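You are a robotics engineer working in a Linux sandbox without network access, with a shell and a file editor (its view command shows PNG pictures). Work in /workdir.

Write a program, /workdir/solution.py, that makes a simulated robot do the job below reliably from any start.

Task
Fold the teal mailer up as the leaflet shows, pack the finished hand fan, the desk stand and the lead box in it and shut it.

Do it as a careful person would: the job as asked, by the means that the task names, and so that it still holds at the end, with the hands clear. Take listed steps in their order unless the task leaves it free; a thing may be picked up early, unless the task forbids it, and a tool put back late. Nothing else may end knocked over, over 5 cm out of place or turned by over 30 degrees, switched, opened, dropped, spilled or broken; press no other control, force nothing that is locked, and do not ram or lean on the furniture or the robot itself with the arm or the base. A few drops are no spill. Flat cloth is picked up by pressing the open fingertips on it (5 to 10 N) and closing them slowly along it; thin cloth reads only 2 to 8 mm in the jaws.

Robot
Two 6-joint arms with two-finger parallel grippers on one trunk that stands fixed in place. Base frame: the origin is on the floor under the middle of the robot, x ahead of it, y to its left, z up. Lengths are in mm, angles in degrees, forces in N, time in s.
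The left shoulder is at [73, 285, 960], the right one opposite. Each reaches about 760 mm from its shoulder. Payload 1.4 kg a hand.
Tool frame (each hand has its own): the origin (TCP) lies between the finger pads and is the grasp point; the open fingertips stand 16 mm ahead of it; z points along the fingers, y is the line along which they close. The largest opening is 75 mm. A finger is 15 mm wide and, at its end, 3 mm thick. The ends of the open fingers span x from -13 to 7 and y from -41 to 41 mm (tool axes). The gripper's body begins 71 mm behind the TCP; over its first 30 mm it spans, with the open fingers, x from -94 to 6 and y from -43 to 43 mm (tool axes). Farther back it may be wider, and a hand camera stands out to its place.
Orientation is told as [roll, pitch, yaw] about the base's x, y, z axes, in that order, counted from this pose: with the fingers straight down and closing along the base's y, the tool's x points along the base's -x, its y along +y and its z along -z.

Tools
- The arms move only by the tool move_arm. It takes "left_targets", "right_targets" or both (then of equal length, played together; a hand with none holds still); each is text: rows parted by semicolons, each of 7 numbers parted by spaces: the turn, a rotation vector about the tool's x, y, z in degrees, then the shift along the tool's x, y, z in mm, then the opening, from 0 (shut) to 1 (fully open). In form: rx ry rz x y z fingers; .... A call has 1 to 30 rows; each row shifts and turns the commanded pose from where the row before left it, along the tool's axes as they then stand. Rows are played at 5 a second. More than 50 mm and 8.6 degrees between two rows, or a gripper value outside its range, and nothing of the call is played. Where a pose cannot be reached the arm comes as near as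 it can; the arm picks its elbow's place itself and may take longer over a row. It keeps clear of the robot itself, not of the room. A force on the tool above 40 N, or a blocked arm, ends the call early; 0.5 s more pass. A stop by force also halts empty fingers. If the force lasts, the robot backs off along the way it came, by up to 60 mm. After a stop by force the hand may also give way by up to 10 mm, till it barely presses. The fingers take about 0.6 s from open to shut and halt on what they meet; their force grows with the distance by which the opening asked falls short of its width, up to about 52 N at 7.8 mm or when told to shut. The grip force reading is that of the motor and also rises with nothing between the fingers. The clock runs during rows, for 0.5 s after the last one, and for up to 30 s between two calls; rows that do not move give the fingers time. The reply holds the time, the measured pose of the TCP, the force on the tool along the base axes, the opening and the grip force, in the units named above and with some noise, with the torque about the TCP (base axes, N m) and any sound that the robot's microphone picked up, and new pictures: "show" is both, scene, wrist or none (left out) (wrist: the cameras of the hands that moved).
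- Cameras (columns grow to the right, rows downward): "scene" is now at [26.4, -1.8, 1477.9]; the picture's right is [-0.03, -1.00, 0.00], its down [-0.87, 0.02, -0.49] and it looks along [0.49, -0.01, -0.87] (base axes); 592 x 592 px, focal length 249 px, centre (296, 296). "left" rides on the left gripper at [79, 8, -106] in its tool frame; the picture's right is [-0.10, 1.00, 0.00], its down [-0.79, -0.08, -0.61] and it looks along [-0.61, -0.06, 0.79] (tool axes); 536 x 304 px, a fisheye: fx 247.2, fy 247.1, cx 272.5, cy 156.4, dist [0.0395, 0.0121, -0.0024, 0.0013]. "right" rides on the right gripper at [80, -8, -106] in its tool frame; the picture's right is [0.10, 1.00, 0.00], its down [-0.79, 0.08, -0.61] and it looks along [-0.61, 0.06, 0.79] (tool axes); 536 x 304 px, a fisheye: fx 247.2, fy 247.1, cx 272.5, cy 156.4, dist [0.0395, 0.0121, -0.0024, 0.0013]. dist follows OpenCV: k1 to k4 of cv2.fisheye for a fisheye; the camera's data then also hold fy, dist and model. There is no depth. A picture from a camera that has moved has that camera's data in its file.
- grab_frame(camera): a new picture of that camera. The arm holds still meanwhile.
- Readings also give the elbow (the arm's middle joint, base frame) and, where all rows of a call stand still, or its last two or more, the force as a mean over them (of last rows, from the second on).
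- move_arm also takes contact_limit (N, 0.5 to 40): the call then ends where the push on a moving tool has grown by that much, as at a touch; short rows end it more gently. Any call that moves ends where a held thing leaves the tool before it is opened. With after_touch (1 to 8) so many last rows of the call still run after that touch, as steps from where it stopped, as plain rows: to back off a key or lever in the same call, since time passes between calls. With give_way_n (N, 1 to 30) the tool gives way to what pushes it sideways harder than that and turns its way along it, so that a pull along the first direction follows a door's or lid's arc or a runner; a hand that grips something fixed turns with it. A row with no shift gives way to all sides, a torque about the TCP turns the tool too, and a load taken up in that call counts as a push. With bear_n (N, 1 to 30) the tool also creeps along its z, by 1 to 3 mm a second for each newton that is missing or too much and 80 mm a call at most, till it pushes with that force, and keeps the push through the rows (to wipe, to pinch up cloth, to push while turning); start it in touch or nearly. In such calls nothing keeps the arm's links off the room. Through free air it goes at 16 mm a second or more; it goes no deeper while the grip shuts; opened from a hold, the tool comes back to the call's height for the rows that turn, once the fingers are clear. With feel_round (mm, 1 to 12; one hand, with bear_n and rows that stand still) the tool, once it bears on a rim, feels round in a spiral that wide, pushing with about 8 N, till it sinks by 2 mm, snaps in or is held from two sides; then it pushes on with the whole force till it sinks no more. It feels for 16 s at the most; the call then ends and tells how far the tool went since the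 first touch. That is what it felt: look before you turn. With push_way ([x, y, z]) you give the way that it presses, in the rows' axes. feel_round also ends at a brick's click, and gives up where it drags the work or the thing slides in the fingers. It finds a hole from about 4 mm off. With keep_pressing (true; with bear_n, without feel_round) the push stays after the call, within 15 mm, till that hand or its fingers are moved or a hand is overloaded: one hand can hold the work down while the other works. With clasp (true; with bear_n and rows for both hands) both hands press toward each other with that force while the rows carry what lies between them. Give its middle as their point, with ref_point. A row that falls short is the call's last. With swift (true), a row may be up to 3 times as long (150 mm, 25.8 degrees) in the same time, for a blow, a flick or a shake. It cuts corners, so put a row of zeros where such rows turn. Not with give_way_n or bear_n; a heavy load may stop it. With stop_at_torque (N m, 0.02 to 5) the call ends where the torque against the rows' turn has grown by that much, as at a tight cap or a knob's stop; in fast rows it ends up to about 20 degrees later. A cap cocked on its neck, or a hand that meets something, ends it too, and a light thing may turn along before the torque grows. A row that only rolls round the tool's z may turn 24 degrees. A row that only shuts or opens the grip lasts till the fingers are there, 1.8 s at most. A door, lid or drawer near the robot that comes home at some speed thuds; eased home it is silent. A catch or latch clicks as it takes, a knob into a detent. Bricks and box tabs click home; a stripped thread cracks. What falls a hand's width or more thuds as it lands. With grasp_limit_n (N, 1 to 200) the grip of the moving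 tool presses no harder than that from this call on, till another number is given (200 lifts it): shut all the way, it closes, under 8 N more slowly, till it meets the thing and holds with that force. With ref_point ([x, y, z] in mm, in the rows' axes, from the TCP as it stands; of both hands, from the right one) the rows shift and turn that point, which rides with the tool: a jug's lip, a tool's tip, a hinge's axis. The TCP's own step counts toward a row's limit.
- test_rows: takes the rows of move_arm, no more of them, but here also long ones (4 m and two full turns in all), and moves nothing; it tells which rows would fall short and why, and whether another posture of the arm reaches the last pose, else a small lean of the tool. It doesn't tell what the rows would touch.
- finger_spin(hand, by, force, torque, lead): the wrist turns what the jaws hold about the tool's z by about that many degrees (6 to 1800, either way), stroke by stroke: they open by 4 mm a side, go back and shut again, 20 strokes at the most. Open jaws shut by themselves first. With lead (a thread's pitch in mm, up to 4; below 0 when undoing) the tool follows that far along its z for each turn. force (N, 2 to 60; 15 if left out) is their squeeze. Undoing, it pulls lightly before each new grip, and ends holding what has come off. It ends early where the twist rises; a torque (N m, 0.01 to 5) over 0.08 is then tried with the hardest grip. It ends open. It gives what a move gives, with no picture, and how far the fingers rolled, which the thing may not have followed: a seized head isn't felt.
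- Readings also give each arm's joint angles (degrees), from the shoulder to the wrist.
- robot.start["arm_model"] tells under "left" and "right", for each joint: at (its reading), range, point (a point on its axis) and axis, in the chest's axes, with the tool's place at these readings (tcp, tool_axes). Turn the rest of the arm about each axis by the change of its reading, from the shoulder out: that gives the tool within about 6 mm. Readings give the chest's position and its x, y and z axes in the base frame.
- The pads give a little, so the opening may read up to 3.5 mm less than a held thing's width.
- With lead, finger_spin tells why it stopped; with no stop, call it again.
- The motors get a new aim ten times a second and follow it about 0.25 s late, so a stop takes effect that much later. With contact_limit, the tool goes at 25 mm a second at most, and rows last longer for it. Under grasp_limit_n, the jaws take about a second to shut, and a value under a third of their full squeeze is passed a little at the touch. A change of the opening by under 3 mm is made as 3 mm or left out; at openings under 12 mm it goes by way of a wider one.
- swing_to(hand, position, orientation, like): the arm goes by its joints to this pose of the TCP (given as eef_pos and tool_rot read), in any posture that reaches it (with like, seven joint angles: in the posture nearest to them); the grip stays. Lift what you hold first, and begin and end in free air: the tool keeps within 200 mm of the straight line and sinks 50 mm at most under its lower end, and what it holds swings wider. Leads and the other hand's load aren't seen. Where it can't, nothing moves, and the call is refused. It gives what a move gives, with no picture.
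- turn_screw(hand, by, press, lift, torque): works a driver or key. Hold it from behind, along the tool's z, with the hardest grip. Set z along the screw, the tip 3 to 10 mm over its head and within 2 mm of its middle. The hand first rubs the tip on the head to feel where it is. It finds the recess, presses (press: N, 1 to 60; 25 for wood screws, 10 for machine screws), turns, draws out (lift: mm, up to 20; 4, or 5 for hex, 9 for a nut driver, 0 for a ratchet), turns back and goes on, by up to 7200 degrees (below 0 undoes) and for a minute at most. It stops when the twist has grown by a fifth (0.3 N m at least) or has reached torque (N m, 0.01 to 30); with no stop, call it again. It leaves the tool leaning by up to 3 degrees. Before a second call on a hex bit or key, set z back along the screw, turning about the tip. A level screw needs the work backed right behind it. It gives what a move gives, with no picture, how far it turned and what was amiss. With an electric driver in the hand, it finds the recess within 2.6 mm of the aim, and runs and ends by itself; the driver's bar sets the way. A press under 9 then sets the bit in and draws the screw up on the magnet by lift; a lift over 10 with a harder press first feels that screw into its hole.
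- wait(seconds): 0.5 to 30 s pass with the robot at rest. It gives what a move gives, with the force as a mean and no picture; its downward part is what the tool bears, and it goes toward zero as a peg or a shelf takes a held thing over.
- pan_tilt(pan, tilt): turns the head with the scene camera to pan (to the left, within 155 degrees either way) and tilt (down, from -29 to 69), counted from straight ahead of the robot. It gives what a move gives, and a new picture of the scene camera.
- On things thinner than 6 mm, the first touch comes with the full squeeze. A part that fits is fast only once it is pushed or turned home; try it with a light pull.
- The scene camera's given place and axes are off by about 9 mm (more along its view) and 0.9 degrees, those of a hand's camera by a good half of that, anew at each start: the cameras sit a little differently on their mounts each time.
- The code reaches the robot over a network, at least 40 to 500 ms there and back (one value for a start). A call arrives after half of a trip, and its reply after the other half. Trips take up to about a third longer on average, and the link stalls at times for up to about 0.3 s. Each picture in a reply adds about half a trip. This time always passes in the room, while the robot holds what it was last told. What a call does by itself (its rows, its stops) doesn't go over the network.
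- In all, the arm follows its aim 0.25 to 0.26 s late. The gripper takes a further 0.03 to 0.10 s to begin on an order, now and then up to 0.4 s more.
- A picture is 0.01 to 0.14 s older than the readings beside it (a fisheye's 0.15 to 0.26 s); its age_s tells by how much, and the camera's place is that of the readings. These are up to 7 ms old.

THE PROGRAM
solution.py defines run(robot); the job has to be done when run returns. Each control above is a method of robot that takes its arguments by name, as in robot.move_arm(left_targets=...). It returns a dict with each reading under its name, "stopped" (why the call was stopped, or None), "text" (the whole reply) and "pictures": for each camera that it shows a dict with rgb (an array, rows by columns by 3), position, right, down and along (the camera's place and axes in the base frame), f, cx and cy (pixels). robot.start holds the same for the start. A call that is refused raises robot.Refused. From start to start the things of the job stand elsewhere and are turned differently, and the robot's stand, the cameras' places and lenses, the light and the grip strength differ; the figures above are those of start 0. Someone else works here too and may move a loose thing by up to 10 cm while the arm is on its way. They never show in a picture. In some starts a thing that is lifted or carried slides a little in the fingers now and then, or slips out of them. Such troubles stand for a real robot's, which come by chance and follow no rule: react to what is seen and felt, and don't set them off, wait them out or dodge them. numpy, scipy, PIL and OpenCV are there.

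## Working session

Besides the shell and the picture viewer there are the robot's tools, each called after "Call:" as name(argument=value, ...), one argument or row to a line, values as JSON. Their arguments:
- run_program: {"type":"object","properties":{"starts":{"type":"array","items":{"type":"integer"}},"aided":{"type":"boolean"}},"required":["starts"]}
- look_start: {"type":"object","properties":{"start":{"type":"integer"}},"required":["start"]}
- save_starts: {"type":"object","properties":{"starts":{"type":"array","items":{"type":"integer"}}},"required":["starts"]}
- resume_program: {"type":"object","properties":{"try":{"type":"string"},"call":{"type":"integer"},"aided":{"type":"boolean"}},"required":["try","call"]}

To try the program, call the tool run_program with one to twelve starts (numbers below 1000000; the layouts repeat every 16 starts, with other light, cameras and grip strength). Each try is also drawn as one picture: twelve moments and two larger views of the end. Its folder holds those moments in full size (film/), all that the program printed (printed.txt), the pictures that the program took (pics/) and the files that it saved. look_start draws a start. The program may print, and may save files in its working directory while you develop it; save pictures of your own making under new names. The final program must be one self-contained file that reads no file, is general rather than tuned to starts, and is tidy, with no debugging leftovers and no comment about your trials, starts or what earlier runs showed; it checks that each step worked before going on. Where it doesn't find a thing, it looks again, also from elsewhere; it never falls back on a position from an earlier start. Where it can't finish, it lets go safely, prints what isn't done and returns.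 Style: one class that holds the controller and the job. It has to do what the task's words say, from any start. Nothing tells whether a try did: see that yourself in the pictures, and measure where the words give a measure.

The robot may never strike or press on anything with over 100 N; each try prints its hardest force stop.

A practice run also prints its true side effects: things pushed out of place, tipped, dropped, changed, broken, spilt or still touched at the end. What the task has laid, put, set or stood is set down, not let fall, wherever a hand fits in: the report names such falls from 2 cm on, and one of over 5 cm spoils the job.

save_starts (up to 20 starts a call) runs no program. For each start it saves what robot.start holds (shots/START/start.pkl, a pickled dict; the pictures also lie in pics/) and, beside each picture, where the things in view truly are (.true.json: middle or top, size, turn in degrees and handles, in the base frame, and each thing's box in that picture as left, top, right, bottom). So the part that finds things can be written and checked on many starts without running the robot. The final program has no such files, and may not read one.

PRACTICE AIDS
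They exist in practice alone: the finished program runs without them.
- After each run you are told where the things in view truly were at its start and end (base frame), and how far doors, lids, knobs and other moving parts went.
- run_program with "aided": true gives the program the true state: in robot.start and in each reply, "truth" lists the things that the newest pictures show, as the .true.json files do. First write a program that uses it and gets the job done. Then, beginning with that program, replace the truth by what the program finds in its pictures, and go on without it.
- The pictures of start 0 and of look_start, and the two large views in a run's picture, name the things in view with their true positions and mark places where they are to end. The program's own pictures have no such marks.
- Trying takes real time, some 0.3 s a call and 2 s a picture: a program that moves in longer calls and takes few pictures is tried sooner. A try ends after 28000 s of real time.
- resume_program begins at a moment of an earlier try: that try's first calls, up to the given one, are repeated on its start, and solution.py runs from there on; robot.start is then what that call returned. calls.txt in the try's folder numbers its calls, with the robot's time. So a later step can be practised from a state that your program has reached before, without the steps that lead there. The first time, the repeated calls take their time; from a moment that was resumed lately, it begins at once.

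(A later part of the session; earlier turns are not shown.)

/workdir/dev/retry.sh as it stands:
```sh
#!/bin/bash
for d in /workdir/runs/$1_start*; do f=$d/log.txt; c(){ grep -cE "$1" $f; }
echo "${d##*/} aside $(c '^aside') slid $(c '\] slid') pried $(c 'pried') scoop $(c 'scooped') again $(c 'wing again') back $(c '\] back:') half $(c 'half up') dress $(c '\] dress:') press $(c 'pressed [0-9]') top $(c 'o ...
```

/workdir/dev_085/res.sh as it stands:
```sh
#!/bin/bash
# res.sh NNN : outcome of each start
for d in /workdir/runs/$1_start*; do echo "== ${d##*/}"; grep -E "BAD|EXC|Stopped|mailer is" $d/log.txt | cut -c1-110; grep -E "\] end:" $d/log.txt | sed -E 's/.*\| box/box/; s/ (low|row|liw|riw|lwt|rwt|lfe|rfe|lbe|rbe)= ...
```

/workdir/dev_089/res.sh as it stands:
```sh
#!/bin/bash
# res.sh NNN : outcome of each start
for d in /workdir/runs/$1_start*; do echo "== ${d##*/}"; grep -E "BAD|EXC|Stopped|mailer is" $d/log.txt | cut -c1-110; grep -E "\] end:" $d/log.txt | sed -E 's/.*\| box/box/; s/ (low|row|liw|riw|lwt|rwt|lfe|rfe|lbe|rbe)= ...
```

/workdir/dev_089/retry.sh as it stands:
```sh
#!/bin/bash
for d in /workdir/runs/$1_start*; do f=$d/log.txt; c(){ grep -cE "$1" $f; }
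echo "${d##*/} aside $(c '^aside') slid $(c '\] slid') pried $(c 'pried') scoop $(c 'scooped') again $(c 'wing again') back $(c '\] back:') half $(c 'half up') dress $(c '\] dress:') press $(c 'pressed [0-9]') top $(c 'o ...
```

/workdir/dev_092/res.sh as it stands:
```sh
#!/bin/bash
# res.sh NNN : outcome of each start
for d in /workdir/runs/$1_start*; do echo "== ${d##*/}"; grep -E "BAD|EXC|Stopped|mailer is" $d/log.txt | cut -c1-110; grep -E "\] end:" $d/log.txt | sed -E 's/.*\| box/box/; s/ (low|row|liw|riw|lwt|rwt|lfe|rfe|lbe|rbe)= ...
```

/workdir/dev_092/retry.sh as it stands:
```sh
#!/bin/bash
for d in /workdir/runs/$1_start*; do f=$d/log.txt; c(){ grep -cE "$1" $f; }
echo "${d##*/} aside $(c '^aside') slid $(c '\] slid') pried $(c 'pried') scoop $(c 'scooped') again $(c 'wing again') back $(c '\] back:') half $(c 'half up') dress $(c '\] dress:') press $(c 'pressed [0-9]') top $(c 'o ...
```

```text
truly, at the start (base frame, mm): teal mailer middle [369.0, 54.0, 741.0], turned -67.0 degrees; finished hand fan middle [542.0, 347.0, 762.0], turned 111.0 degrees; teal mailer inside top [373.0, 56.0, 743.0], turned -67.0 degrees; desk stand middle [287.0, -256.0, 753.0], turned 124.0 degrees; lead box middle [595.0, -168.0, 751.0], turned 179.0 degrees; teal mailer left outer wall middle [311.0, 188.0, 741.0], turned to 0.0 degrees (shut 90.0, open 0.0); teal mailer right front ear middle [337.0, -111.0, 741.0], turned to -0.0 degrees (shut 90.0, open 0.0); teal mailer left back ear middle [401.0, 219.0, 741.0], turned to 0.0 degrees (shut 90.0, open 0.0); teal mailer left wall top middle [297.0, 221.0, 741.0], turned to 0.0 degrees (shut 90.0, open 0.0); teal mailer left inner wall middle [283.0, 253.0, 741.0], turned to 0.0 degrees (shut 90.0, open 0.0);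 teal mailer left front ear middle [227.0, 143.0, 741.0], turned to -0.0 degrees (shut 90.0, open 0.0); teal mailer right outer wall middle [427.0, -80.0, 741.0], turned to 0.0 degrees (shut 90.0, open 0.0); teal mailer right wall top middle [442.0, -113.0, 741.0], turned to 0.0 degrees (shut 90.0, open 0.0); teal mailer back wall middle [458.0, 93.0, 741.0], turned to -0.0 degrees (shut 90.0, open 0.0); teal mailer right inner wall middle [456.0, -145.0, 741.0], turned to 0.0 degrees (shut 90.0, open 0.0); teal mailer front wall middle [281.0, 16.0, 741.0], turned to 0.0 degrees (shut 90.0, open 0.0)
truly, at the end (base frame, mm): folded orange t-shirt middle [407.0, -481.0, 769.0], turned -90.0 degrees; folded orange t-shirt middle [415.0, -484.0, 749.0], turned -92.0 degrees; black charging lead middle [329.0, 663.0, 742.0]; narrow black plug middle [451.0, 638.0, 745.0], turned -90.0 degrees; teal mailer right wall top middle [416.0, -130.0, 807.0], turned to 84.3 degrees (shut 90.0, open 0.0); teal mailer right outer wall middle [416.0, -134.0, 774.0], turned to 89.6 degrees (shut 90.0, open 0.0); teal mailer right inner wall middle [416.0, -126.0, 775.0], turned to 95.1 degrees (shut 90.0, open 0.0); teal mailer left wall top middle [415.0, 90.0, 807.0], turned to 80.4 degrees (shut 90.0, open 0.0); teal mailer left outer wall middle [415.0, 93.0, 774.0], turned to 89.7 degrees (shut 90.0, open 0.0); teal mailer left inner wall middle [415.0, 86.0, 776.0], turned to 98.9 degrees (shut 90.0, open 0.0)
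truly, parts that move: teal mailer left outer wall turns from 90 (shut) to 0 (open) degrees: 0 at the start, -2.5 to 90.4 on the way, 89.7 at the end; teal mailer right front ear turns from 90 (shut) to 0 (open) degrees: -0 at the start, -0 to 172 on the way, 89.6 at the end; teal mailer left back ear turns from 90 (shut) to 0 (open) degrees: 0 at the start, -28.5 to 169.5 on the way, 89.6 at the end; teal mailer left wall top turns from 90 (shut) to 0 (open) degrees: 0 at the start, 0 to 87.6 on the way, 80.4 at the end; teal mailer left inner wall turns from 90 (shut) to 0 (open) degrees: 0 at the start, 0 to 113.3 on the way, 98.9 at the end; teal mailer left front ear turns from 90 (shut) to 0 (open) degrees: -0 at the start, -0 to 3.6 on the way, 1.2 at the end; teal mailer right outer wall turns from 90 (shut) to 0 (open) degrees: 0 at the start, 0 to 90.6 on the way, 89.6 at the end; teal mailer right wall top turns from 90 (shut) to 0 (open) degrees: 0 at the start, 0 to 87.2 on the way, 84.3 at the end

start 42: the program ran to its end; ended at 853 s after 484 calls; force stops 1, the hardest at 40 N; side effects: none; picture: runs/093_start42/film.png
truly, at the start (base frame, mm): teal mailer middle [395.0, 107.0, 741.0], turned -100.0 degrees; finished hand fan middle [456.0, 464.0, 762.0], turned -155.0 degrees; teal mailer inside top [399.0, 107.0, 743.0], turned -100.0 degrees; desk stand middle [418.0, -201.0, 753.0], turned -65.0 degrees; lead box middle [625.0, -131.0, 751.0], turned 55.0 degrees; teal mailer right inner wall middle [358.0, -107.0, 741.0], turned to 0.0 degrees (shut 90.0, open 0.0); teal mailer right wall top middle [364.0, -72.0, 741.0], turned to 0.0 degrees (shut 90.0, open 0.0); teal mailer right outer wall middle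 [370.0, -37.0, 741.0], turned to 0.0 degrees (shut 90.0, open 0.0); teal mailer right front ear middle [277.0, -13.0, 741.0], turned to -0.0 degrees (shut 90.0, open 0.0); teal mailer left front ear middle [324.0, 260.0, 741.0], turned to -0.0 degrees (shut 90.0, open 0.0); teal mailer left outer wall middle [419.0, 251.0, 741.0], turned to 0.0 degrees (shut 90.0, open 0.0); teal mailer right back ear middle [465.0, -45.0, 741.0], turned to 0.0 degrees (shut 90.0, open 0.0); teal mailer left wall top middle [425.0, 286.0, 741.0], turned to 0.0 degrees (shut 90.0, open 0.0); teal mailer left inner wall middle [431.0, 321.0, 741.0], turned to 0.0 degrees (shut 90.0, open 0.0); teal mailer front wall middle [300.0, 123.0, 741.0], turned to 0.0 degrees (shut 90.0, open 0.0); teal mailer left back ear middle [512.0, 228.0, 741.0], turned to 0.0 degrees (shut 90.0, open 0.0)
truly, at the end (base frame, mm): folded orange t-shirt middle [459.0, -430.0, 769.0], turned -90.0 degrees; folded orange t-shirt middle [466.0, -434.0, 749.0], turned -92.0 degrees; teal mailer right wall top middle [407.0, -129.0, 807.0], turned to 83.6 degrees (shut 90.0, open 0.0); black charging lead middle [379.0, 713.0, 742.0]; teal mailer right outer wall middle [408.0, -132.0, 774.0], turned to 89.6 degrees (shut 90.0, open 0.0); teal mailer right inner wall middle [407.0, -125.0, 775.0], turned to 95.8 degrees (shut 90.0, open 0.0); teal mailer left wall top middle [398.0, 92.0, 807.0], turned to 82.2 degrees (shut 90.0, open 0.0); teal mailer left outer wall middle [398.0, 95.0, 774.0], turned to 89.6 degrees (shut 90.0, open 0.0); teal mailer left inner wall middle [398.0, 88.0, 775.0], turned to 97.1 degrees (shut 90.0, open 0.0); narrow black plug middle [501.0, 688.0, 745.0], turned -90.0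 degrees
truly, parts that move: teal mailer right inner wall turns from 90 (shut) to 0 (open) degrees: 0 at the start, 0 to 113.3 on the way, 95.8 at the end; teal mailer right wall top turns from 90 (shut) to 0 (open) degrees: 0 at the start, 0 to 91 on the way, 83.6 at the end; teal mailer right outer wall turns from 90 (shut) to 0 (open) degrees: 0 at the start, -0.1 to 90.5 on the way, 89.6 at the end; teal mailer right front ear turns from 90 (shut) to 0 (open) degrees: -0 at the start, -0 to 172 on the way, 89.7 at the end; teal mailer left front ear turns from 90 (shut) to 0 (open) degrees: -0 at the start, -0 to 157.3 on the way, 89.6 at the end; teal mailer left outer wall turns from 90 (shut) to 0 (open) degrees: 0 at the start, -0.9 to 90.4 on the way, 89.6 at the end; teal mailer right back ear turns from 90 (shut) to 0 (open) degrees: 0 at the start, -39.2 to 145.2 on the way, 89.6 at the end; teal mailer left wall top turns from 90 (shut) to 0 (open) degrees: 0 at the start, 0 to 88.4 on the way, 82.2 at the end

start 43: the program ran to its end; ended at 879 s after 412 calls; force stops 0; side effects: none; picture: runs/093_start43/film.png
truly, at the start (base frame, mm): teal mailer middle [356.0, -35.0, 741.0], turned -70.0 degrees; finished hand fan middle [655.0, 382.0, 762.0], turned 68.0 degrees; teal mailer inside top [360.0, -34.0, 743.0], turned -70.0 degrees; desk stand middle [266.0, -300.0, 753.0], turned -37.0 degrees; lead box middle [560.0, -206.0, 751.0], turned 32.0 degrees; teal mailer left outer wall middle [305.0, 101.0, 741.0], turned to 0.0 degrees (shut 90.0, open 0.0); teal mailer right front ear middle [315.0, -199.0, 741.0], turned to -0.0 degrees (shut 90.0, open 0.0); teal mailer left wall top middle [292.0, 135.0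, 741.0], turned to 0.0 degrees (shut 90.0, open 0.0); teal mailer right outer wall middle [407.0, -172.0, 741.0], turned to 0.0 degrees (shut 90.0, open 0.0); teal mailer left inner wall middle [280.0, 168.0, 741.0], turned to 0.0 degrees (shut 90.0, open 0.0); teal mailer right wall top middle [420.0, -206.0, 741.0], turned to 0.0 degrees (shut 90.0, open 0.0); teal mailer left back ear middle [397.0, 128.0, 741.0], turned to 0.0 degrees (shut 90.0, open 0.0); teal mailer left front ear middle [218.0, 61.0, 741.0], turned to -0.0 degrees (shut 90.0, open 0.0); teal mailer right inner wall middle [432.0, -239.0, 741.0], turned to 0.0 degrees (shut 90.0, open 0.0); teal mailer front wall middle [266.0, -69.0, 741.0], turned to 0.0 degrees (shut 90.0, open 0.0); teal mailer back wall middle [446.0, -2.0, 741.0], turned to -0.0 degrees (shut 90.0, open 0.0)
truly, at the end (base frame, mm): folded orange t-shirt middle [410.0, -524.0, 769.0], turned -89.0 degrees; folded orange t-shirt middle [416.0, -532.0, 749.0], turned -91.0 degrees; black charging lead middle [329.0, 613.0, 742.0]; narrow black plug middle [451.0, 588.0, 745.0], turned -90.0 degrees; wide black plug middle [452.0, 636.0, 745.0], turned -90.0 degrees; teal mailer right wall top middle [424.0, -131.0, 807.0], turned to 82.4 degrees (shut 90.0, open 0.0); teal mailer right outer wall middle [424.0, -134.0, 774.0], turned to 89.6 degrees (shut 90.0, open 0.0); teal mailer right inner wall middle [424.0, -127.0, 775.0], turned to 96.9 degrees (shut 90.0, open 0.0); teal mailer left wall top middle [414.0, 89.0, 807.0], turned to 80.7 degrees (shut 90.0, open 0.0); teal mailer left outer wall middle [414.0, 93.0, 774.0], turned to 89.6 degrees (shut 90.0, open 0.0); teal mailer left inner wall middle [414.0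, 86.0, 776.0], turned to 98.6 degrees (shut 90.0, open 0.0); pink and blue fan jig middle [599.0, 593.0, 770.0], turned -90.0 degrees
truly, parts that move: teal mailer left outer wall turns from 90 (shut) to 0 (open) degrees: 0 at the start, -0.1 to 90.4 on the way, 89.6 at the end; teal mailer right front ear turns from 90 (shut) to 0 (open) degrees: -0 at the start, -0 to 172 on the way, 89.6 at the end; teal mailer left wall top turns from 90 (shut) to 0 (open) degrees: 0 at the start, 0 to 91.1 on the way, 80.7 at the end; teal mailer right outer wall turns from 90 (shut) to 0 (open) degrees: 0 at the start, 0 to 90.6 on the way, 89.6 at the end; teal mailer left inner wall turns from 90 (shut) to 0 (open) degrees: 0 at the start, 0 to 111 on the way, 98.6 at the end; teal mailer right wall top turns from 90 (shut) to 0 (open) degrees: 0 at the start, 0 to 91.8 on the way, 82.4 at the end; teal mailer left back ear turns from 90 (shut) to 0 (open) degrees: 0 at the start, -35.8 to 168.7 on the way, 89.6 at the end; teal mailer left front ear turns from 90 (shut) to 0 (open) degrees: -0 at the start, -0 to 159.4 on the way, 89.6 at the end

start 44: the program ran to its end; ended at 882 s after 530 calls; force stops 1, the hardest at 40 N; side effects: none; picture: runs/093_start44/film.png
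truly, at the start (base frame, mm): teal mailer middle [390.0, -35.0, 741.0], turned -60.0 degrees; finished hand fan middle [712.0, 297.0, 762.0], turned 38.0 degrees; teal mailer inside top [394.0, -33.0, 743.0], turned -60.0 degrees; desk stand middle [319.0, -350.0, 753.0], turned 114.0 degrees; lead box middle [567.0, -337.0, 751.0], turned -130.0 degrees; teal mailer left front ear middle [238.0, 37.0, 741.0], turned to -0.0 degrees (shut 90.0, open 0.0); teal mailer left outer wall middle [317.0, 91.0, 741.0], turned to 0.0 degrees (shut 90.0, open 0.0); teal mailer left wall top middle [299.0, 122.0, 741.0], turned to 0.0 degrees (shut 90.0, open 0.0); teal mailer right front ear middle [378.0, -203.0, 741.0], turned to -0.0 degrees (shut 90.0, open 0.0); teal mailer left inner wall middle [281.0, 152.0, 741.0], turned to 0.0 degrees (shut 90.0, open 0.0); teal mailer front wall middle [307.0, -84.0, 741.0], turned to 0.0 degrees (shut 90.0, open 0.0); teal mailer left back ear middle [403.0, 132.0, 741.0], turned to 0.0 degrees (shut 90.0, open 0.0); teal mailer right outer wall middle [464.0, -161.0, 741.0], turned to 0.0 degrees (shut 90.0, open 0.0); teal mailer right wall top middle [482.0, -192.0, 741.0], turned to 0.0 degrees (shut 90.0, open 0.0); teal mailer right inner wall middle [500.0, -223.0, 741.0], turned to 0.0 degrees (shut 90.0, open 0.0); teal mailer back wall middle [474.0, 13.0, 741.0], turned to -0.0 degrees (shut 90.0, open 0.0)
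truly, at the end (base frame, mm): teal mailer middle [451.0, -27.0, 741.0], turned -113.0 degrees; finished hand fan middle [429.0, -17.0, 765.0], turned -113.0 degrees; black charging lead middle [379.0, 563.0, 742.0]; folded orange t-shirt middle [447.0, -584.0, 769.0], turned -89.0 degrees; folded orange t-shirt middle [463.0, -586.0, 749.0], turned -92.0 degrees; narrow black plug middle [501.0, 538.0, 745.0], turned -90.0 degrees; teal mailer right wall top middle [409.0, -129.0, 807.0], turned to 80.4 degrees (shut 90.0, open 0.0); wide black plug middle [502.0, 586.0, 745.0], turned -90.0 degrees; teal mailer right lid wing middle [408.0, -120.0, 817.0], turned to 88.4 degrees (shut 90.0, open 0.0); teal mailer right outer wall middle [408.0, -132.0, 774.0], turned to 89.7 degrees (shut 90.0, open 0.0); teal mailer right inner wall middle [410.0, -125.0, 776.0], turned to 98.8 degrees (shut 90.0, open 0.0); narrow yellow plug middle [501.0, 673.0, 745.0], turned -90.0 degrees
truly, parts that move: teal mailer left front ear turns from 90 (shut) to 0 (open) degrees: -0 at the start, -0 to 167.7 on the way, 89.6 at the end; teal mailer left outer wall turns from 90 (shut) to 0 (open) degrees: 0 at the start, 0 to 90.4 on the way, 89.7 at the end; teal mailer left wall top turns from 90 (shut) to 0 (open) degrees: 0 at the start, 0 to 90.8 on the way, 79.6 at the end; teal mailer right front ear turns from 90 (shut) to 0 (open) degrees: -0 at the start, -0 to 163.6 on the way, 89.6 at the end; teal mailer left inner wall turns from 90 (shut) to 0 (open) degrees: 0 at the start, 0 to 113.9 on the way, 99.7 at the end; teal mailer front wall turns from 90 (shut) to 0 (open) degrees: 0 at the start, 0 to 108.1 on the way, 90.9 at the end; teal mailer left back ear turns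 from 90 (shut) to 0 (open) degrees: 0 at the start, -35.2 to 150.1 on the way, 89.6 at the end; teal mailer right outer wall turns from 90 (shut) to 0 (open) degrees: 0 at the start, -0.8 to 90.5 on the way, 89.7 at the end

start 45: the program ran to its end; ended at 805 s after 418 calls; force stops 0; side effects: none; picture: runs/093_start45/film.png
truly, at the start (base frame, mm): teal mailer middle [353.0, 143.0, 741.0], turned -79.0 degrees; finished hand fan middle [528.0, 488.0, 762.0], turned 8.0 degrees; teal mailer inside top [357.0, 144.0, 743.0], turned -79.0 degrees; desk stand middle [396.0, -185.0, 753.0], turned -11.0 degrees; lead box middle [501.0, -160.0, 751.0], turned 47.0 degrees; teal mailer left outer wall middle [325.0, 287.0, 741.0], turned to 0.0 degrees (shut 90.0, open 0.0); teal mailer left back ear middle [420.0, 297.0, 741.0], turned to 0.0 degrees (shut 90.0, open 0.0); teal mailer left wall top middle [319.0, 322.0, 741.0], turned to 0.0 degrees (shut 90.0, open 0.0); teal mailer left inner wall middle [312.0, 357.0, 741.0], turned to 0.0 degrees (shut 90.0, open 0.0); teal mailer left front ear middle [233.0, 262.0, 741.0], turned to -0.0 degrees (shut 90.0, open 0.0); folded orange t-shirt middle [410.0, -424.0, 769.0], turned -89.0 degrees; teal mailer left lid wing middle [518.0, 304.0, 741.0], turned to 0.0 degrees (shut 90.0, open 0.0); teal mailer back wall middle [448.0, 162.0, 741.0], turned to -0.0 degrees (shut 90.0, open 0.0); folded orange t-shirt middle [416.0, -432.0, 749.0], turned -91.0 degrees; teal mailer front wall middle [258.0, 125.0, 741.0], turned to 0.0 degrees (shut 90.0, open 0.0); teal mailer lid middle [541.0, 179.0, 741.0], turned to -0.0 degrees (shut 90.0, open 0.0)
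truly, at the end (base frame, mm): folded orange t-shirt middle [406.0, -429.0, 769.0], turned -90.0 degrees; folded orange t-shirt middle [415.0, -434.0, 749.0], turned -92.0 degrees; black charging lead middle [329.0, 713.0, 742.0]; teal mailer right wall top middle [423.0, -124.0, 807.0], turned to 85.3 degrees (shut 90.0, open 0.0); narrow black plug middle [451.0, 688.0, 745.0], turned -90.0 degrees; teal mailer right outer wall middle [423.0, -127.0, 774.0], turned to 89.6 degrees (shut 90.0, open 0.0); teal mailer left wall top middle [415.0, 97.0, 807.0], turned to 80.4 degrees (shut 90.0, open 0.0); teal mailer right inner wall middle [423.0, -120.0, 775.0], turned to 94.0 degrees (shut 90.0, open 0.0); teal mailer left outer wall middle [415.0, 100.0, 774.0], turned to 89.7 degrees (shut 90.0, open 0.0); teal mailer left inner wall middle [415.0, 93.0, 776.0], turned to 98.8 degrees (shut 90.0, open 0.0)
truly, parts that move: teal mailer left outer wall turns from 90 (shut) to 0 (open) degrees: 0 at the start, -0.1 to 90.4 on the way, 89.7 at the end; teal mailer left back ear turns from 90 (shut) to 0 (open) degrees: 0 at the start, -38.6 to 159.4 on the way, 89.6 at the end; teal mailer left wall top turns from 90 (shut) to 0 (open) degrees: 0 at the start, 0 to 88.1 on the way, 80.4 at the end; teal mailer left inner wall turns from 90 (shut) to 0 (open) degrees: 0 at the start, 0 to 109.6 on the way, 98.8 at the end; teal mailer left front ear turns from 90 (shut) to 0 (open) degrees: -0 at the start, -0 to 172 on the way, 89.6 at the end; teal mailer left lid wing turns from 90 (shut) to 0 (open) degrees: 0 at the start, 0 to 121.6 on the way, 89.1 at the end; teal mailer back wall turns from 90 (shut) to 0 (open) degrees: -0 at the start, -0 to 92.1 on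 the way, 90.9 at the end; teal mailer front wall turns from 90 (shut) to 0 (open) degrees: 0 at the start, 0 to 108.3 on the way, 89.2 at the end

start 46: the program ran to its end; ended at 750 s after 431 calls; force stops 0; side effects: none; picture: runs/093_start46/film.png
truly, at the start (base frame, mm): teal mailer middle [298.0, -44.0, 741.0], turned -62.0 degrees; finished hand fan middle [479.0, 287.0, 762.0], turned 12.0 degrees; teal mailer inside top [301.0, -42.0, 743.0], turned -62.0 degrees; desk stand middle [414.0, -341.0, 753.0], turned 155.0 degrees; lead box middle [528.0, -286.0, 751.0], turned 22.0 degrees; teal mailer right front ear middle [278.0, -211.0, 741.0], turned to -0.0 degrees (shut 90.0, open 0.0); teal mailer left outer wall middle [230.0, 85.0, 741.0], turned to 0.0 degrees (shut 90.0, open 0.0); teal mailer right wall top middle [382.0, -205.0, 741.0], turned to 0.0 degrees (shut 90.0, open 0.0); teal mailer right inner wall middle [399.0, -236.0, 741.0], turned to 0.0 degrees (shut 90.0, open 0.0); teal mailer left back ear middle [317.0, 123.0, 741.0], turned to 0.0 degrees (shut 90.0, open 0.0); teal mailer right outer wall middle [366.0, -173.0, 741.0], turned to 0.0 degrees (shut 90.0, open 0.0); teal mailer left wall top middle [213.0, 117.0, 741.0], turned to 0.0 degrees (shut 90.0, open 0.0); teal mailer back wall middle [383.0, 1.0, 741.0], turned to -0.0 degrees (shut 90.0, open 0.0); teal mailer left front ear middle [149.0, 35.0, 741.0], turned to -0.0 degrees (shut 90.0, open 0.0); teal mailer left inner wall middle [197.0, 148.0, 741.0], turned to 0.0 degrees (shut 90.0, open 0.0); teal mailer front wall middle [212.0, -89.0, 741.0], turned to 0.0 degrees (shut 90.0, open 0.0)
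truly, at the end (base frame, mm): black charging lead middle [279.0, 563.0, 742.0]; folded orange t-shirt middle [360.0, -574.0, 769.0], turned -89.0 degrees; folded orange t-shirt middle [366.0, -582.0, 749.0], turned -91.0 degrees; narrow black plug middle [401.0, 538.0, 745.0], turned -90.0 degrees; teal mailer right wall top middle [411.0, -137.0, 807.0], turned to 80.3 degrees (shut 90.0, open 0.0); teal mailer right outer wall middle [411.0, -140.0, 774.0], turned to 89.7 degrees (shut 90.0, open 0.0); teal mailer right inner wall middle [411.0, -133.0, 776.0], turned to 99.0 degrees (shut 90.0, open 0.0); pink and blue fan jig middle [549.0, 543.0, 770.0], turned -90.0 degrees; teal mailer left wall top middle [416.0, 84.0, 807.0], turned to 85.3 degrees (shut 90.0, open 0.0); teal mailer left outer wall middle [416.0, 87.0, 774.0], turned to 89.6 degrees (shut 90.0, open 0.0); teal mailer left inner wall middle [416.0, 80.0, 775.0], turned to 94.1 degrees (shut 90.0, open 0.0)
truly, parts that move: teal mailer right front ear turns from 90 (shut) to 0 (open) degrees: -0 at the start, -0 to 150.6 on the way, 89.6 at the end; teal mailer left outer wall turns from 90 (shut) to 0 (open) degrees: 0 at the start, -0.1 to 90.6 on the way, 89.6 at the end; teal mailer right wall top turns from 90 (shut) to 0 (open) degrees: 0 at the start, 0 to 92.9 on the way, 80.3 at the end; teal mailer right inner wall turns from 90 (shut) to 0 (open) degrees: 0 at the start, 0 to 112.5 on the way, 99 at the end; teal mailer left back ear turns from 90 (shut) to 0 (open) degrees: 0 at the start, -28.9 to 148.8 on the way, 89.6 at the end; teal mailer right outer wall turns from 90 (shut) to 0 (open) degrees: 0 at the start, -0.1 to 90.4 on the way, 89.7 at the end; teal mailer left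 wall top turns from 90 (shut) to 0 (open) degrees: 0 at the start, 0 to 95.2 on the way, 85.3 at the end; teal mailer back wall turns from 90 (shut) to 0 (open) degrees: -0 at the start, -0 to 92.1 on the way, 90.9 at the end

start 47: the program ran to its end; ended at 776 s after 446 calls; force stops 0; side effects: none; picture: runs/093_start47/film.png
truly, at the start (base frame, mm): teal mailer middle [362.0, -72.0, 741.0], turned -90.0 degrees; finished hand fan middle [521.0, 265.0, 762.0], turned -39.0 degrees; teal mailer inside top [366.0, -72.0, 743.0], turned -90.0 degrees; desk stand middle [258.0, -361.0, 753.0], turned -4.0 degrees; lead box middle [552.0, -306.0, 751.0], turned 95.0 degrees; teal mailer right front ear middle [266.0, -211.0, 741.0], turned to -0.0 degrees (shut 90.0, open 0.0); teal mailer right wall top middle [361.0, -254.0, 741.0], turned to 0.0 degrees (shut 90.0, open 0.0); teal mailer right inner wall middle [361.0, -289.0, 741.0], turned to 0.0 degrees (shut 90.0, open 0.0); teal mailer right outer wall middle [361.0, -218.0, 741.0], turned to 0.0 degrees (shut 90.0, open 0.0); teal mailer left front ear middle [267.0, 67.0, 741.0], turned to -0.0 degrees (shut 90.0, open 0.0); teal mailer left outer wall middle [362.0, 74.0, 741.0], turned to 0.0 degrees (shut 90.0, open 0.0); teal mailer right back ear middle [457.0, -211.0, 741.0], turned to 0.0 degrees (shut 90.0, open 0.0); teal mailer left wall top middle [363.0, 110.0, 741.0], turned to 0.0 degrees (shut 90.0, open 0.0); teal mailer front wall middle [266.0, -72.0, 741.0], turned to 0.0 degrees (shut 90.0, open 0.0); teal mailer left inner wall middle [363.0, 145.0, 741.0], turned to 0.0 degrees (shut 90.0, open 0.0); teal mailer left back ear middle [458.0, 66.0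, 741.0], turned to 0.0 degrees (shut 90.0, open 0.0)
truly, at the end (base frame, mm): black charging lead middle [329.0, 563.0, 742.0]; folded orange t-shirt middle [411.0, -579.0, 769.0], turned -92.0 degrees; folded orange t-shirt middle [416.0, -583.0, 749.0], turned -92.0 degrees; narrow black plug middle [451.0, 538.0, 745.0], turned -90.0 degrees; wide black plug middle [452.0, 586.0, 745.0], turned -90.0 degrees; teal mailer right wall top middle [418.0, -136.0, 807.0], turned to 82.0 degrees (shut 90.0, open 0.0); teal mailer right outer wall middle [418.0, -139.0, 774.0], turned to 89.6 degrees (shut 90.0, open 0.0); teal mailer right inner wall middle [418.0, -132.0, 775.0], turned to 97.3 degrees (shut 90.0, open 0.0); teal mailer left wall top middle [418.0, 84.0, 807.0], turned to 80.6 degrees (shut 90.0, open 0.0); teal mailer left outer wall middle [418.0, 88.0, 774.0], turned to 89.6 degrees (shut 90.0, open 0.0); pink and blue fan jig middle [599.0, 543.0, 770.0], turned -90.0 degrees; teal mailer left inner wall middle [418.0, 81.0, 776.0], turned to 98.7 degrees (shut 90.0, open 0.0)
truly, parts that move: teal mailer right front ear turns from 90 (shut) to 0 (open) degrees: -0 at the start, -0 to 161.5 on the way, 89.6 at the end; teal mailer right wall top turns from 90 (shut) to 0 (open) degrees: 0 at the start, 0 to 92.8 on the way, 82 at the end; teal mailer right inner wall turns from 90 (shut) to 0 (open) degrees: 0 at the start, 0 to 111.5 on the way, 97.3 at the end; teal mailer right outer wall turns from 90 (shut) to 0 (open) degrees: 0 at the start, -0.1 to 90.4 on the way, 89.6 at the end; teal mailer left front ear turns from 90 (shut) to 0 (open) degrees: -0 at the start, -0 to 172 on the way, 89.7 at the end; teal mailer left outer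 wall turns from 90 (shut) to 0 (open) degrees: 0 at the start, 0 to 90.6 on the way, 89.6 at the end; teal mailer right back ear turns from 90 (shut) to 0 (open) degrees: 0 at the start, -32 to 165.6 on the way, 89.6 at the end; teal mailer left wall top turns from 90 (shut) to 0 (open) degrees: 0 at the start, 0 to 91.4 on the way, 80.6 at the end

start 48: the program ran to its end; ended at 980 s after 449 calls; force stops 0; side effects: none; picture: runs/093_start48/film.png
truly, at the start (base frame, mm): teal mailer middle [402.0, -107.0, 741.0], turned -88.0 degrees; finished hand fan middle [641.0, 224.0, 762.0], turned 95.0 degrees; teal mailer inside top [406.0, -107.0, 743.0], turned -88.0 degrees; desk stand middle [478.0, -407.0, 753.0], turned -51.0 degrees; lead box middle [575.0, -397.0, 751.0], turned 175.0 degrees; teal mailer left front ear middle [303.0, 29.0, 741.0], turned to -0.0 degrees (shut 90.0, open 0.0); teal mailer front wall middle [306.0, -109.0, 741.0], turned to 0.0 degrees (shut 90.0, open 0.0); teal mailer left outer wall middle [398.0, 39.0, 741.0], turned to 0.0 degrees (shut 90.0, open 0.0); teal mailer left wall top middle [397.0, 75.0, 741.0], turned to 0.0 degrees (shut 90.0, open 0.0); teal mailer left inner wall middle [396.0, 110.0, 741.0], turned to 0.0 degrees (shut 90.0, open 0.0); teal mailer left back ear middle [493.0, 35.0, 741.0], turned to 0.0 degrees (shut 90.0, open 0.0); folded orange t-shirt middle [510.0, -624.0, 769.0], turned -89.0 degrees; teal mailer right front ear middle [311.0, -248.0, 741.0], turned to -0.0 degrees (shut 90.0, open 0.0); folded orange t-shirt middle [516.0, -632.0, 749.0], turned -91.0 degrees; teal mailer back wall middle [499.0, -104.0, 741.0], turned to -0.0 degrees (shut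 90.0, open 0.0); teal mailer right outer wall middle [406.0, -253.0, 741.0], turned to 0.0 degrees (shut 90.0, open 0.0)
truly, at the end (base frame, mm): black charging lead middle [429.0, 513.0, 742.0]; teal mailer right wall top middle [402.0, -126.0, 807.0], turned to 80.3 degrees (shut 90.0, open 0.0); folded orange t-shirt middle [510.0, -624.0, 769.0], turned -89.0 degrees; teal mailer right outer wall middle [402.0, -129.0, 774.0], turned to 89.7 degrees (shut 90.0, open 0.0); narrow black plug middle [551.0, 488.0, 745.0], turned -90.0 degrees; folded orange t-shirt middle [516.0, -632.0, 749.0], turned -91.0 degrees; teal mailer right inner wall middle [402.0, -122.0, 776.0], turned to 99.0 degrees (shut 90.0, open 0.0); wide black plug middle [552.0, 536.0, 745.0], turned -90.0 degrees; teal mailer left wall top middle [407.0, 95.0, 807.0], turned to 83.0 degrees (shut 90.0, open 0.0); teal mailer left outer wall middle [407.0, 98.0, 774.0], turned to 89.6 degrees (shut 90.0, open 0.0); teal mailer left inner wall middle [407.0, 91.0, 775.0], turned to 96.3 degrees (shut 90.0, open 0.0); narrow yellow plug middle [551.0, 623.0, 745.0], turned -90.0 degrees
truly, parts that move: teal mailer left front ear turns from 90 (shut) to 0 (open) degrees: -0 at the start, -0 to 170.2 on the way, 89.7 at the end; teal mailer front wall turns from 90 (shut) to 0 (open) degrees: 0 at the start, 0 to 107.3 on the way, 89.2 at the end; teal mailer left outer wall turns from 90 (shut) to 0 (open) degrees: 0 at the start, -0.1 to 90.6 on the way, 89.6 at the end; teal mailer left wall top turns from 90 (shut) to 0 (open) degrees: 0 at the start, 0 to 92.6 on the way, 83 at the end; teal mailer left inner wall turns from 90 (shut) to 0 (open) degrees: 0 at the start, -0.1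 to 112.8 on the way, 96.3 at the end; teal mailer left back ear turns from 90 (shut) to 0 (open) degrees: 0 at the start, -28.7 to 143.8 on the way, 89.6 at the end; teal mailer right front ear turns from 90 (shut) to 0 (open) degrees: -0 at the start, -0 to 89.8 on the way, 89.7 at the end; teal mailer back wall turns from 90 (shut) to 0 (open) degrees: -0 at the start, -0.1 to 92.1 on the way, 90.8 at the end

start 49: the program ran to its end; ended at 692 s after 406 calls; force stops 0; side effects: none; picture: runs/093_start49/film.png
truly, at the start (base frame, mm): teal mailer middle [417.0, -3.0, 741.0], turned -65.0 degrees; finished hand fan middle [507.0, 413.0, 762.0], turned 165.0 degrees; teal mailer inside top [420.0, -1.0, 743.0], turned -65.0 degrees; desk stand middle [375.0, -258.0, 753.0], turned -84.0 degrees; lead box middle [651.0, -118.0, 751.0], turned 3.0 degrees; teal mailer left outer wall middle [355.0, 129.0, 741.0], turned to 0.0 degrees (shut 90.0, open 0.0); teal mailer left wall top middle [339.0, 162.0, 741.0], turned to 0.0 degrees (shut 90.0, open 0.0); teal mailer left front ear middle [272.0, 82.0, 741.0], turned to -0.0 degrees (shut 90.0, open 0.0); teal mailer left inner wall middle [324.0, 194.0, 741.0], turned to 0.0 degrees (shut 90.0, open 0.0); teal mailer left back ear middle [444.0, 163.0, 741.0], turned to 0.0 degrees (shut 90.0, open 0.0); teal mailer front wall middle [330.0, -44.0, 741.0], turned to 0.0 degrees (shut 90.0, open 0.0); teal mailer back wall middle [504.0, 38.0, 741.0], turned to -0.0 degrees (shut 90.0, open 0.0); teal mailer right front ear middle [389.0, -169.0, 741.0], turned to -0.0 degrees (shut 90.0, open 0.0); teal mailer left lid wing middle [537.0, 193.0, 741.0], turned to 0.0 degrees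 (shut 90.0, open 0.0); teal mailer right outer wall middle [479.0, -135.0, 741.0], turned to 0.0 degrees (shut 90.0, open 0.0); teal mailer lid middle [590.0, 79.0, 741.0], turned to -0.0 degrees (shut 90.0, open 0.0)
truly, at the end (base frame, mm): teal mailer middle [381.0, 54.0, 741.0], turned -92.0 degrees; finished hand fan middle [517.0, 393.0, 762.0], turned -94.0 degrees; teal mailer inside top [385.0, 54.0, 743.0], turned -92.0 degrees; desk stand middle [409.0, 118.0, 756.0], turned -98.0 degrees; lead box middle [422.0, 10.0, 754.0], turned 88.0 degrees; teal mailer right wall top middle [377.0, -56.0, 807.0], turned to 81.0 degrees (shut 90.0, open 0.0); teal mailer right lid wing middle [443.0, -75.0, 870.0], turned to 2.4 degrees (shut 90.0, open 0.0); teal mailer right outer wall middle [377.0, -59.0, 774.0], turned to 89.6 degrees (shut 90.0, open 0.0); teal mailer right inner wall middle [377.0, -52.0, 776.0], turned to 98.3 degrees (shut 90.0, open 0.0); teal mailer left lid wing middle [453.0, 178.0, 870.0], turned to 0.1 degrees (shut 90.0, open 0.0); teal mailer left outer wall middle [386.0, 167.0, 774.0], turned to 89.6 degrees (shut 90.0, open 0.0); teal mailer left inner wall middle [385.0, 160.0, 776.0], turned to 99.0 degrees (shut 90.0, open 0.0); teal mailer left wall top middle [386.0, 164.0, 807.0], turned to 80.3 degrees (shut 90.0, open 0.0); pink and blue fan jig middle [649.0, 643.0, 770.0], turned -90.0 degrees; black charging lead middle [379.0, 663.0, 742.0]; teal mailer front wall middle [317.0, 57.0, 774.0], turned to 89.4 degrees (shut 90.0, open 0.0)
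truly, parts that move: teal mailer left outer wall turns from 90 (shut) to 0 (open) degrees: 0 at the start, -0.2 to 89.6 on the way, 89.6 at the end; teal mailer left wall top turns from 90 (shut) to 0 (open) degrees: 0 at the start, 0 to 80.3 on the way, 80.3 at the end; teal mailer left front ear turns from 90 (shut) to 0 (open) degrees: -0 at the start, -0 to 3.1 on the way, 1.2 at the end; teal mailer left inner wall turns from 90 (shut) to 0 (open) degrees: 0 at the start, 0 to 115.3 on the way, 99 at the end; teal mailer left back ear turns from 90 (shut) to 0 (open) degrees: 0 at the start, -36.9 to 158.7 on the way, 89.6 at the end; teal mailer front wall turns from 90 (shut) to 0 (open) degrees: 0 at the start, 0 to 107.7 on the way, 89.4 at the end; teal mailer back wall turns from 90 (shut) to 0 (open) degrees: -0 at the start, -0 to 92.1 on the way, 89.1 at the end; teal mailer right front ear turns from 90 (shut) to 0 (open) degrees: -0 at the start, -0 to 170 on the way, 89.6 at the end
```

```bash
cd /workdir; bash dev/res.sh 093; bash dev/retry.sh 093; grep -c leant runs/093_*/log.txt
```

```text
== 093_start29
The mailer is folded, packed and shut.
box 409 -19 741 3 0 rwing=89  tabl=105.8,0.5 tabr=105.8,0.3
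== 093_start36
The mailer is folded, packed and shut.
box 415 -17 741 1 0 rwing=89  tabl=105.9,0.7 tabr=105.8,0.4
== 093_start39
Stopped: the lid does not stay shut. Not done: tuck in the wings and the flap and shut the lid.
box 485 -44 741 -38 0 rwing=88  tabl=105.7,0.6 tabr=105.8,0.1
== 093_start41
The mailer is folded, packed and shut.
box 416 -20 741 0 0 rwing=89  tabl=105.9,0.7 tabr=105.9,0.2
== 093_start42
The mailer is folded, packed and shut.
box 403 -18 741 2 0  tabl=105.8,0.5 tabr=105.9,0.3
== 093_start43
The mailer is folded, packed and shut.
box 419 -21 741 3 0 rwing=89  tabl=105.9,0.6 tabr=105.8,0.4
== 093_start44
Stopped: the lid does not stay shut. Not done: tuck in the wings and the flap and shut the lid.
box 451 -27 741 -23 0 rwing=88  tabl=105.8,0.8 tabr=105.8,0.7
== 093_start45
The mailer is folded, packed and shut.
box 419 -13 741 2 0  tabl=105.8,0.7 tabr=105.8,0.1
== 093_start46
The mailer is folded, packed and shut.
box 414 -27 741 -1 0  tabl=105.9,0.1 tabr=105.9,0.7
== 093_start47
The mailer is folded, packed and shut.
box 418 -26 741 0 0  tabl=105.9,0.7 tabr=105.8,0.5
== 093_start48
The mailer is folded, packed and shut.
box 404 -15 741 -1 0 rwing=89  tabl=105.8,0.4 tabr=105.9,0.7
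== 093_start49
Stopped: the left hand cannot reach [502. 417. 787.]. Not done: pack the desk stand, the lead box and the hand
box 381 54 741 -2 0 fw=89 rwing=2  tabl=105.9,0.7 tabr=105.9,0.6
093_start29 aside 3 slid 1 pried 1 scoop 1 again 3 back 2 half 0 dress 1 press 2 top 0 take 6 over 5 side 1 flap 1 wings 1 in 1 A 1 40N 0 reach 0
093_start36 aside 3 slid 2 pried 1 scoop 1 again 3 back 2 half 1 dress 1 press 2 top 0 take 6 over 5 side 1 flap 1 wings 1 in 1 A 1 40N 0 reach 1
093_start39 aside 2 slid 2 pried 1 scoop 1 again 3 back 2 half 0 dress 1 press 2 top 0 take 5 over 5 side 1 flap 1 wings 1 in 1 A 4 40N 1 reach 0
093_start41 aside 2 slid 2 pried 1 scoop 1 again 3 back 2 half 0 dress 1 press 2 top 0 take 5 over 6 side 1 flap 1 wings 1 in 1 A 1 40N 0 reach 1
093_start42 aside 3 slid 3 pried 1 scoop 1 again 3 back 2 half 0 dress 1 press 6 top 0 take 7 over 5 side 1 flap 1 wings 1 in 1 A 1 40N 1 reach 4
093_start43 aside 2 slid 2 pried 1 scoop 1 again 3 back 2 half 0 dress 1 press 2 top 0 take 5 over 5 side 1 flap 1 wings 1 in 1 A 1 40N 0 reach 1
093_start44 aside 3 slid 2 pried 1 scoop 1 again 3 back 2 half 0 dress 1 press 2 top 0 take 6 over 5 side 1 flap 1 wings 1 in 1 A 4 40N 1 reach 0
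093_start45 aside 2 slid 1 pried 1 scoop 1 again 3 back 2 half 0 dress 1 press 2 top 0 take 5 over 5 side 1 flap 1 wings 1 in 1 A 1 40N 0 reach 0
093_start46 aside 3 slid 2 pried 1 scoop 1 again 3 back 2 half 1 dress 1 press 2 top 0 take 5 over 5 side 1 flap 1 wings 1 in 1 A 1 40N 0 reach 2
093_start47 aside 3 slid 1 pried 1 scoop 2 again 3 back 2 half 0 dress 1 press 2 top 0 take 6 over 5 side 1 flap 1 wings 1 in 1 A 1 40N 0 reach 0
093_start48 aside 4 slid 1 pried 1 scoop 2 again 3 back 2 half 0 dress 1 press 2 top 0 take 7 over 5 side 1 flap 1 wings 1 in 1 A 1 40N 0 reach 0
093_start49 aside 4 slid 2 pried 1 scoop 1 again 3 back 2 half 0 dress 1 press 2 top 0 take 7 over 7 side 0 flap 0 wings 0 in 0 A 0 40N 0 reach 0
runs/093_start29/log.txt:0
runs/093_start36/log.txt:0
runs/093_start39/log.txt:0
runs/093_start41/log.txt:0
runs/093_start42/log.txt:0
runs/093_start43/log.txt:0
runs/093_start44/log.txt:0
runs/093_start45/log.txt:0
runs/093_start46/log.txt:0
runs/093_start47/log.txt:0
runs/093_start48/log.txt:0
runs/093_start49/log.txt:0
```

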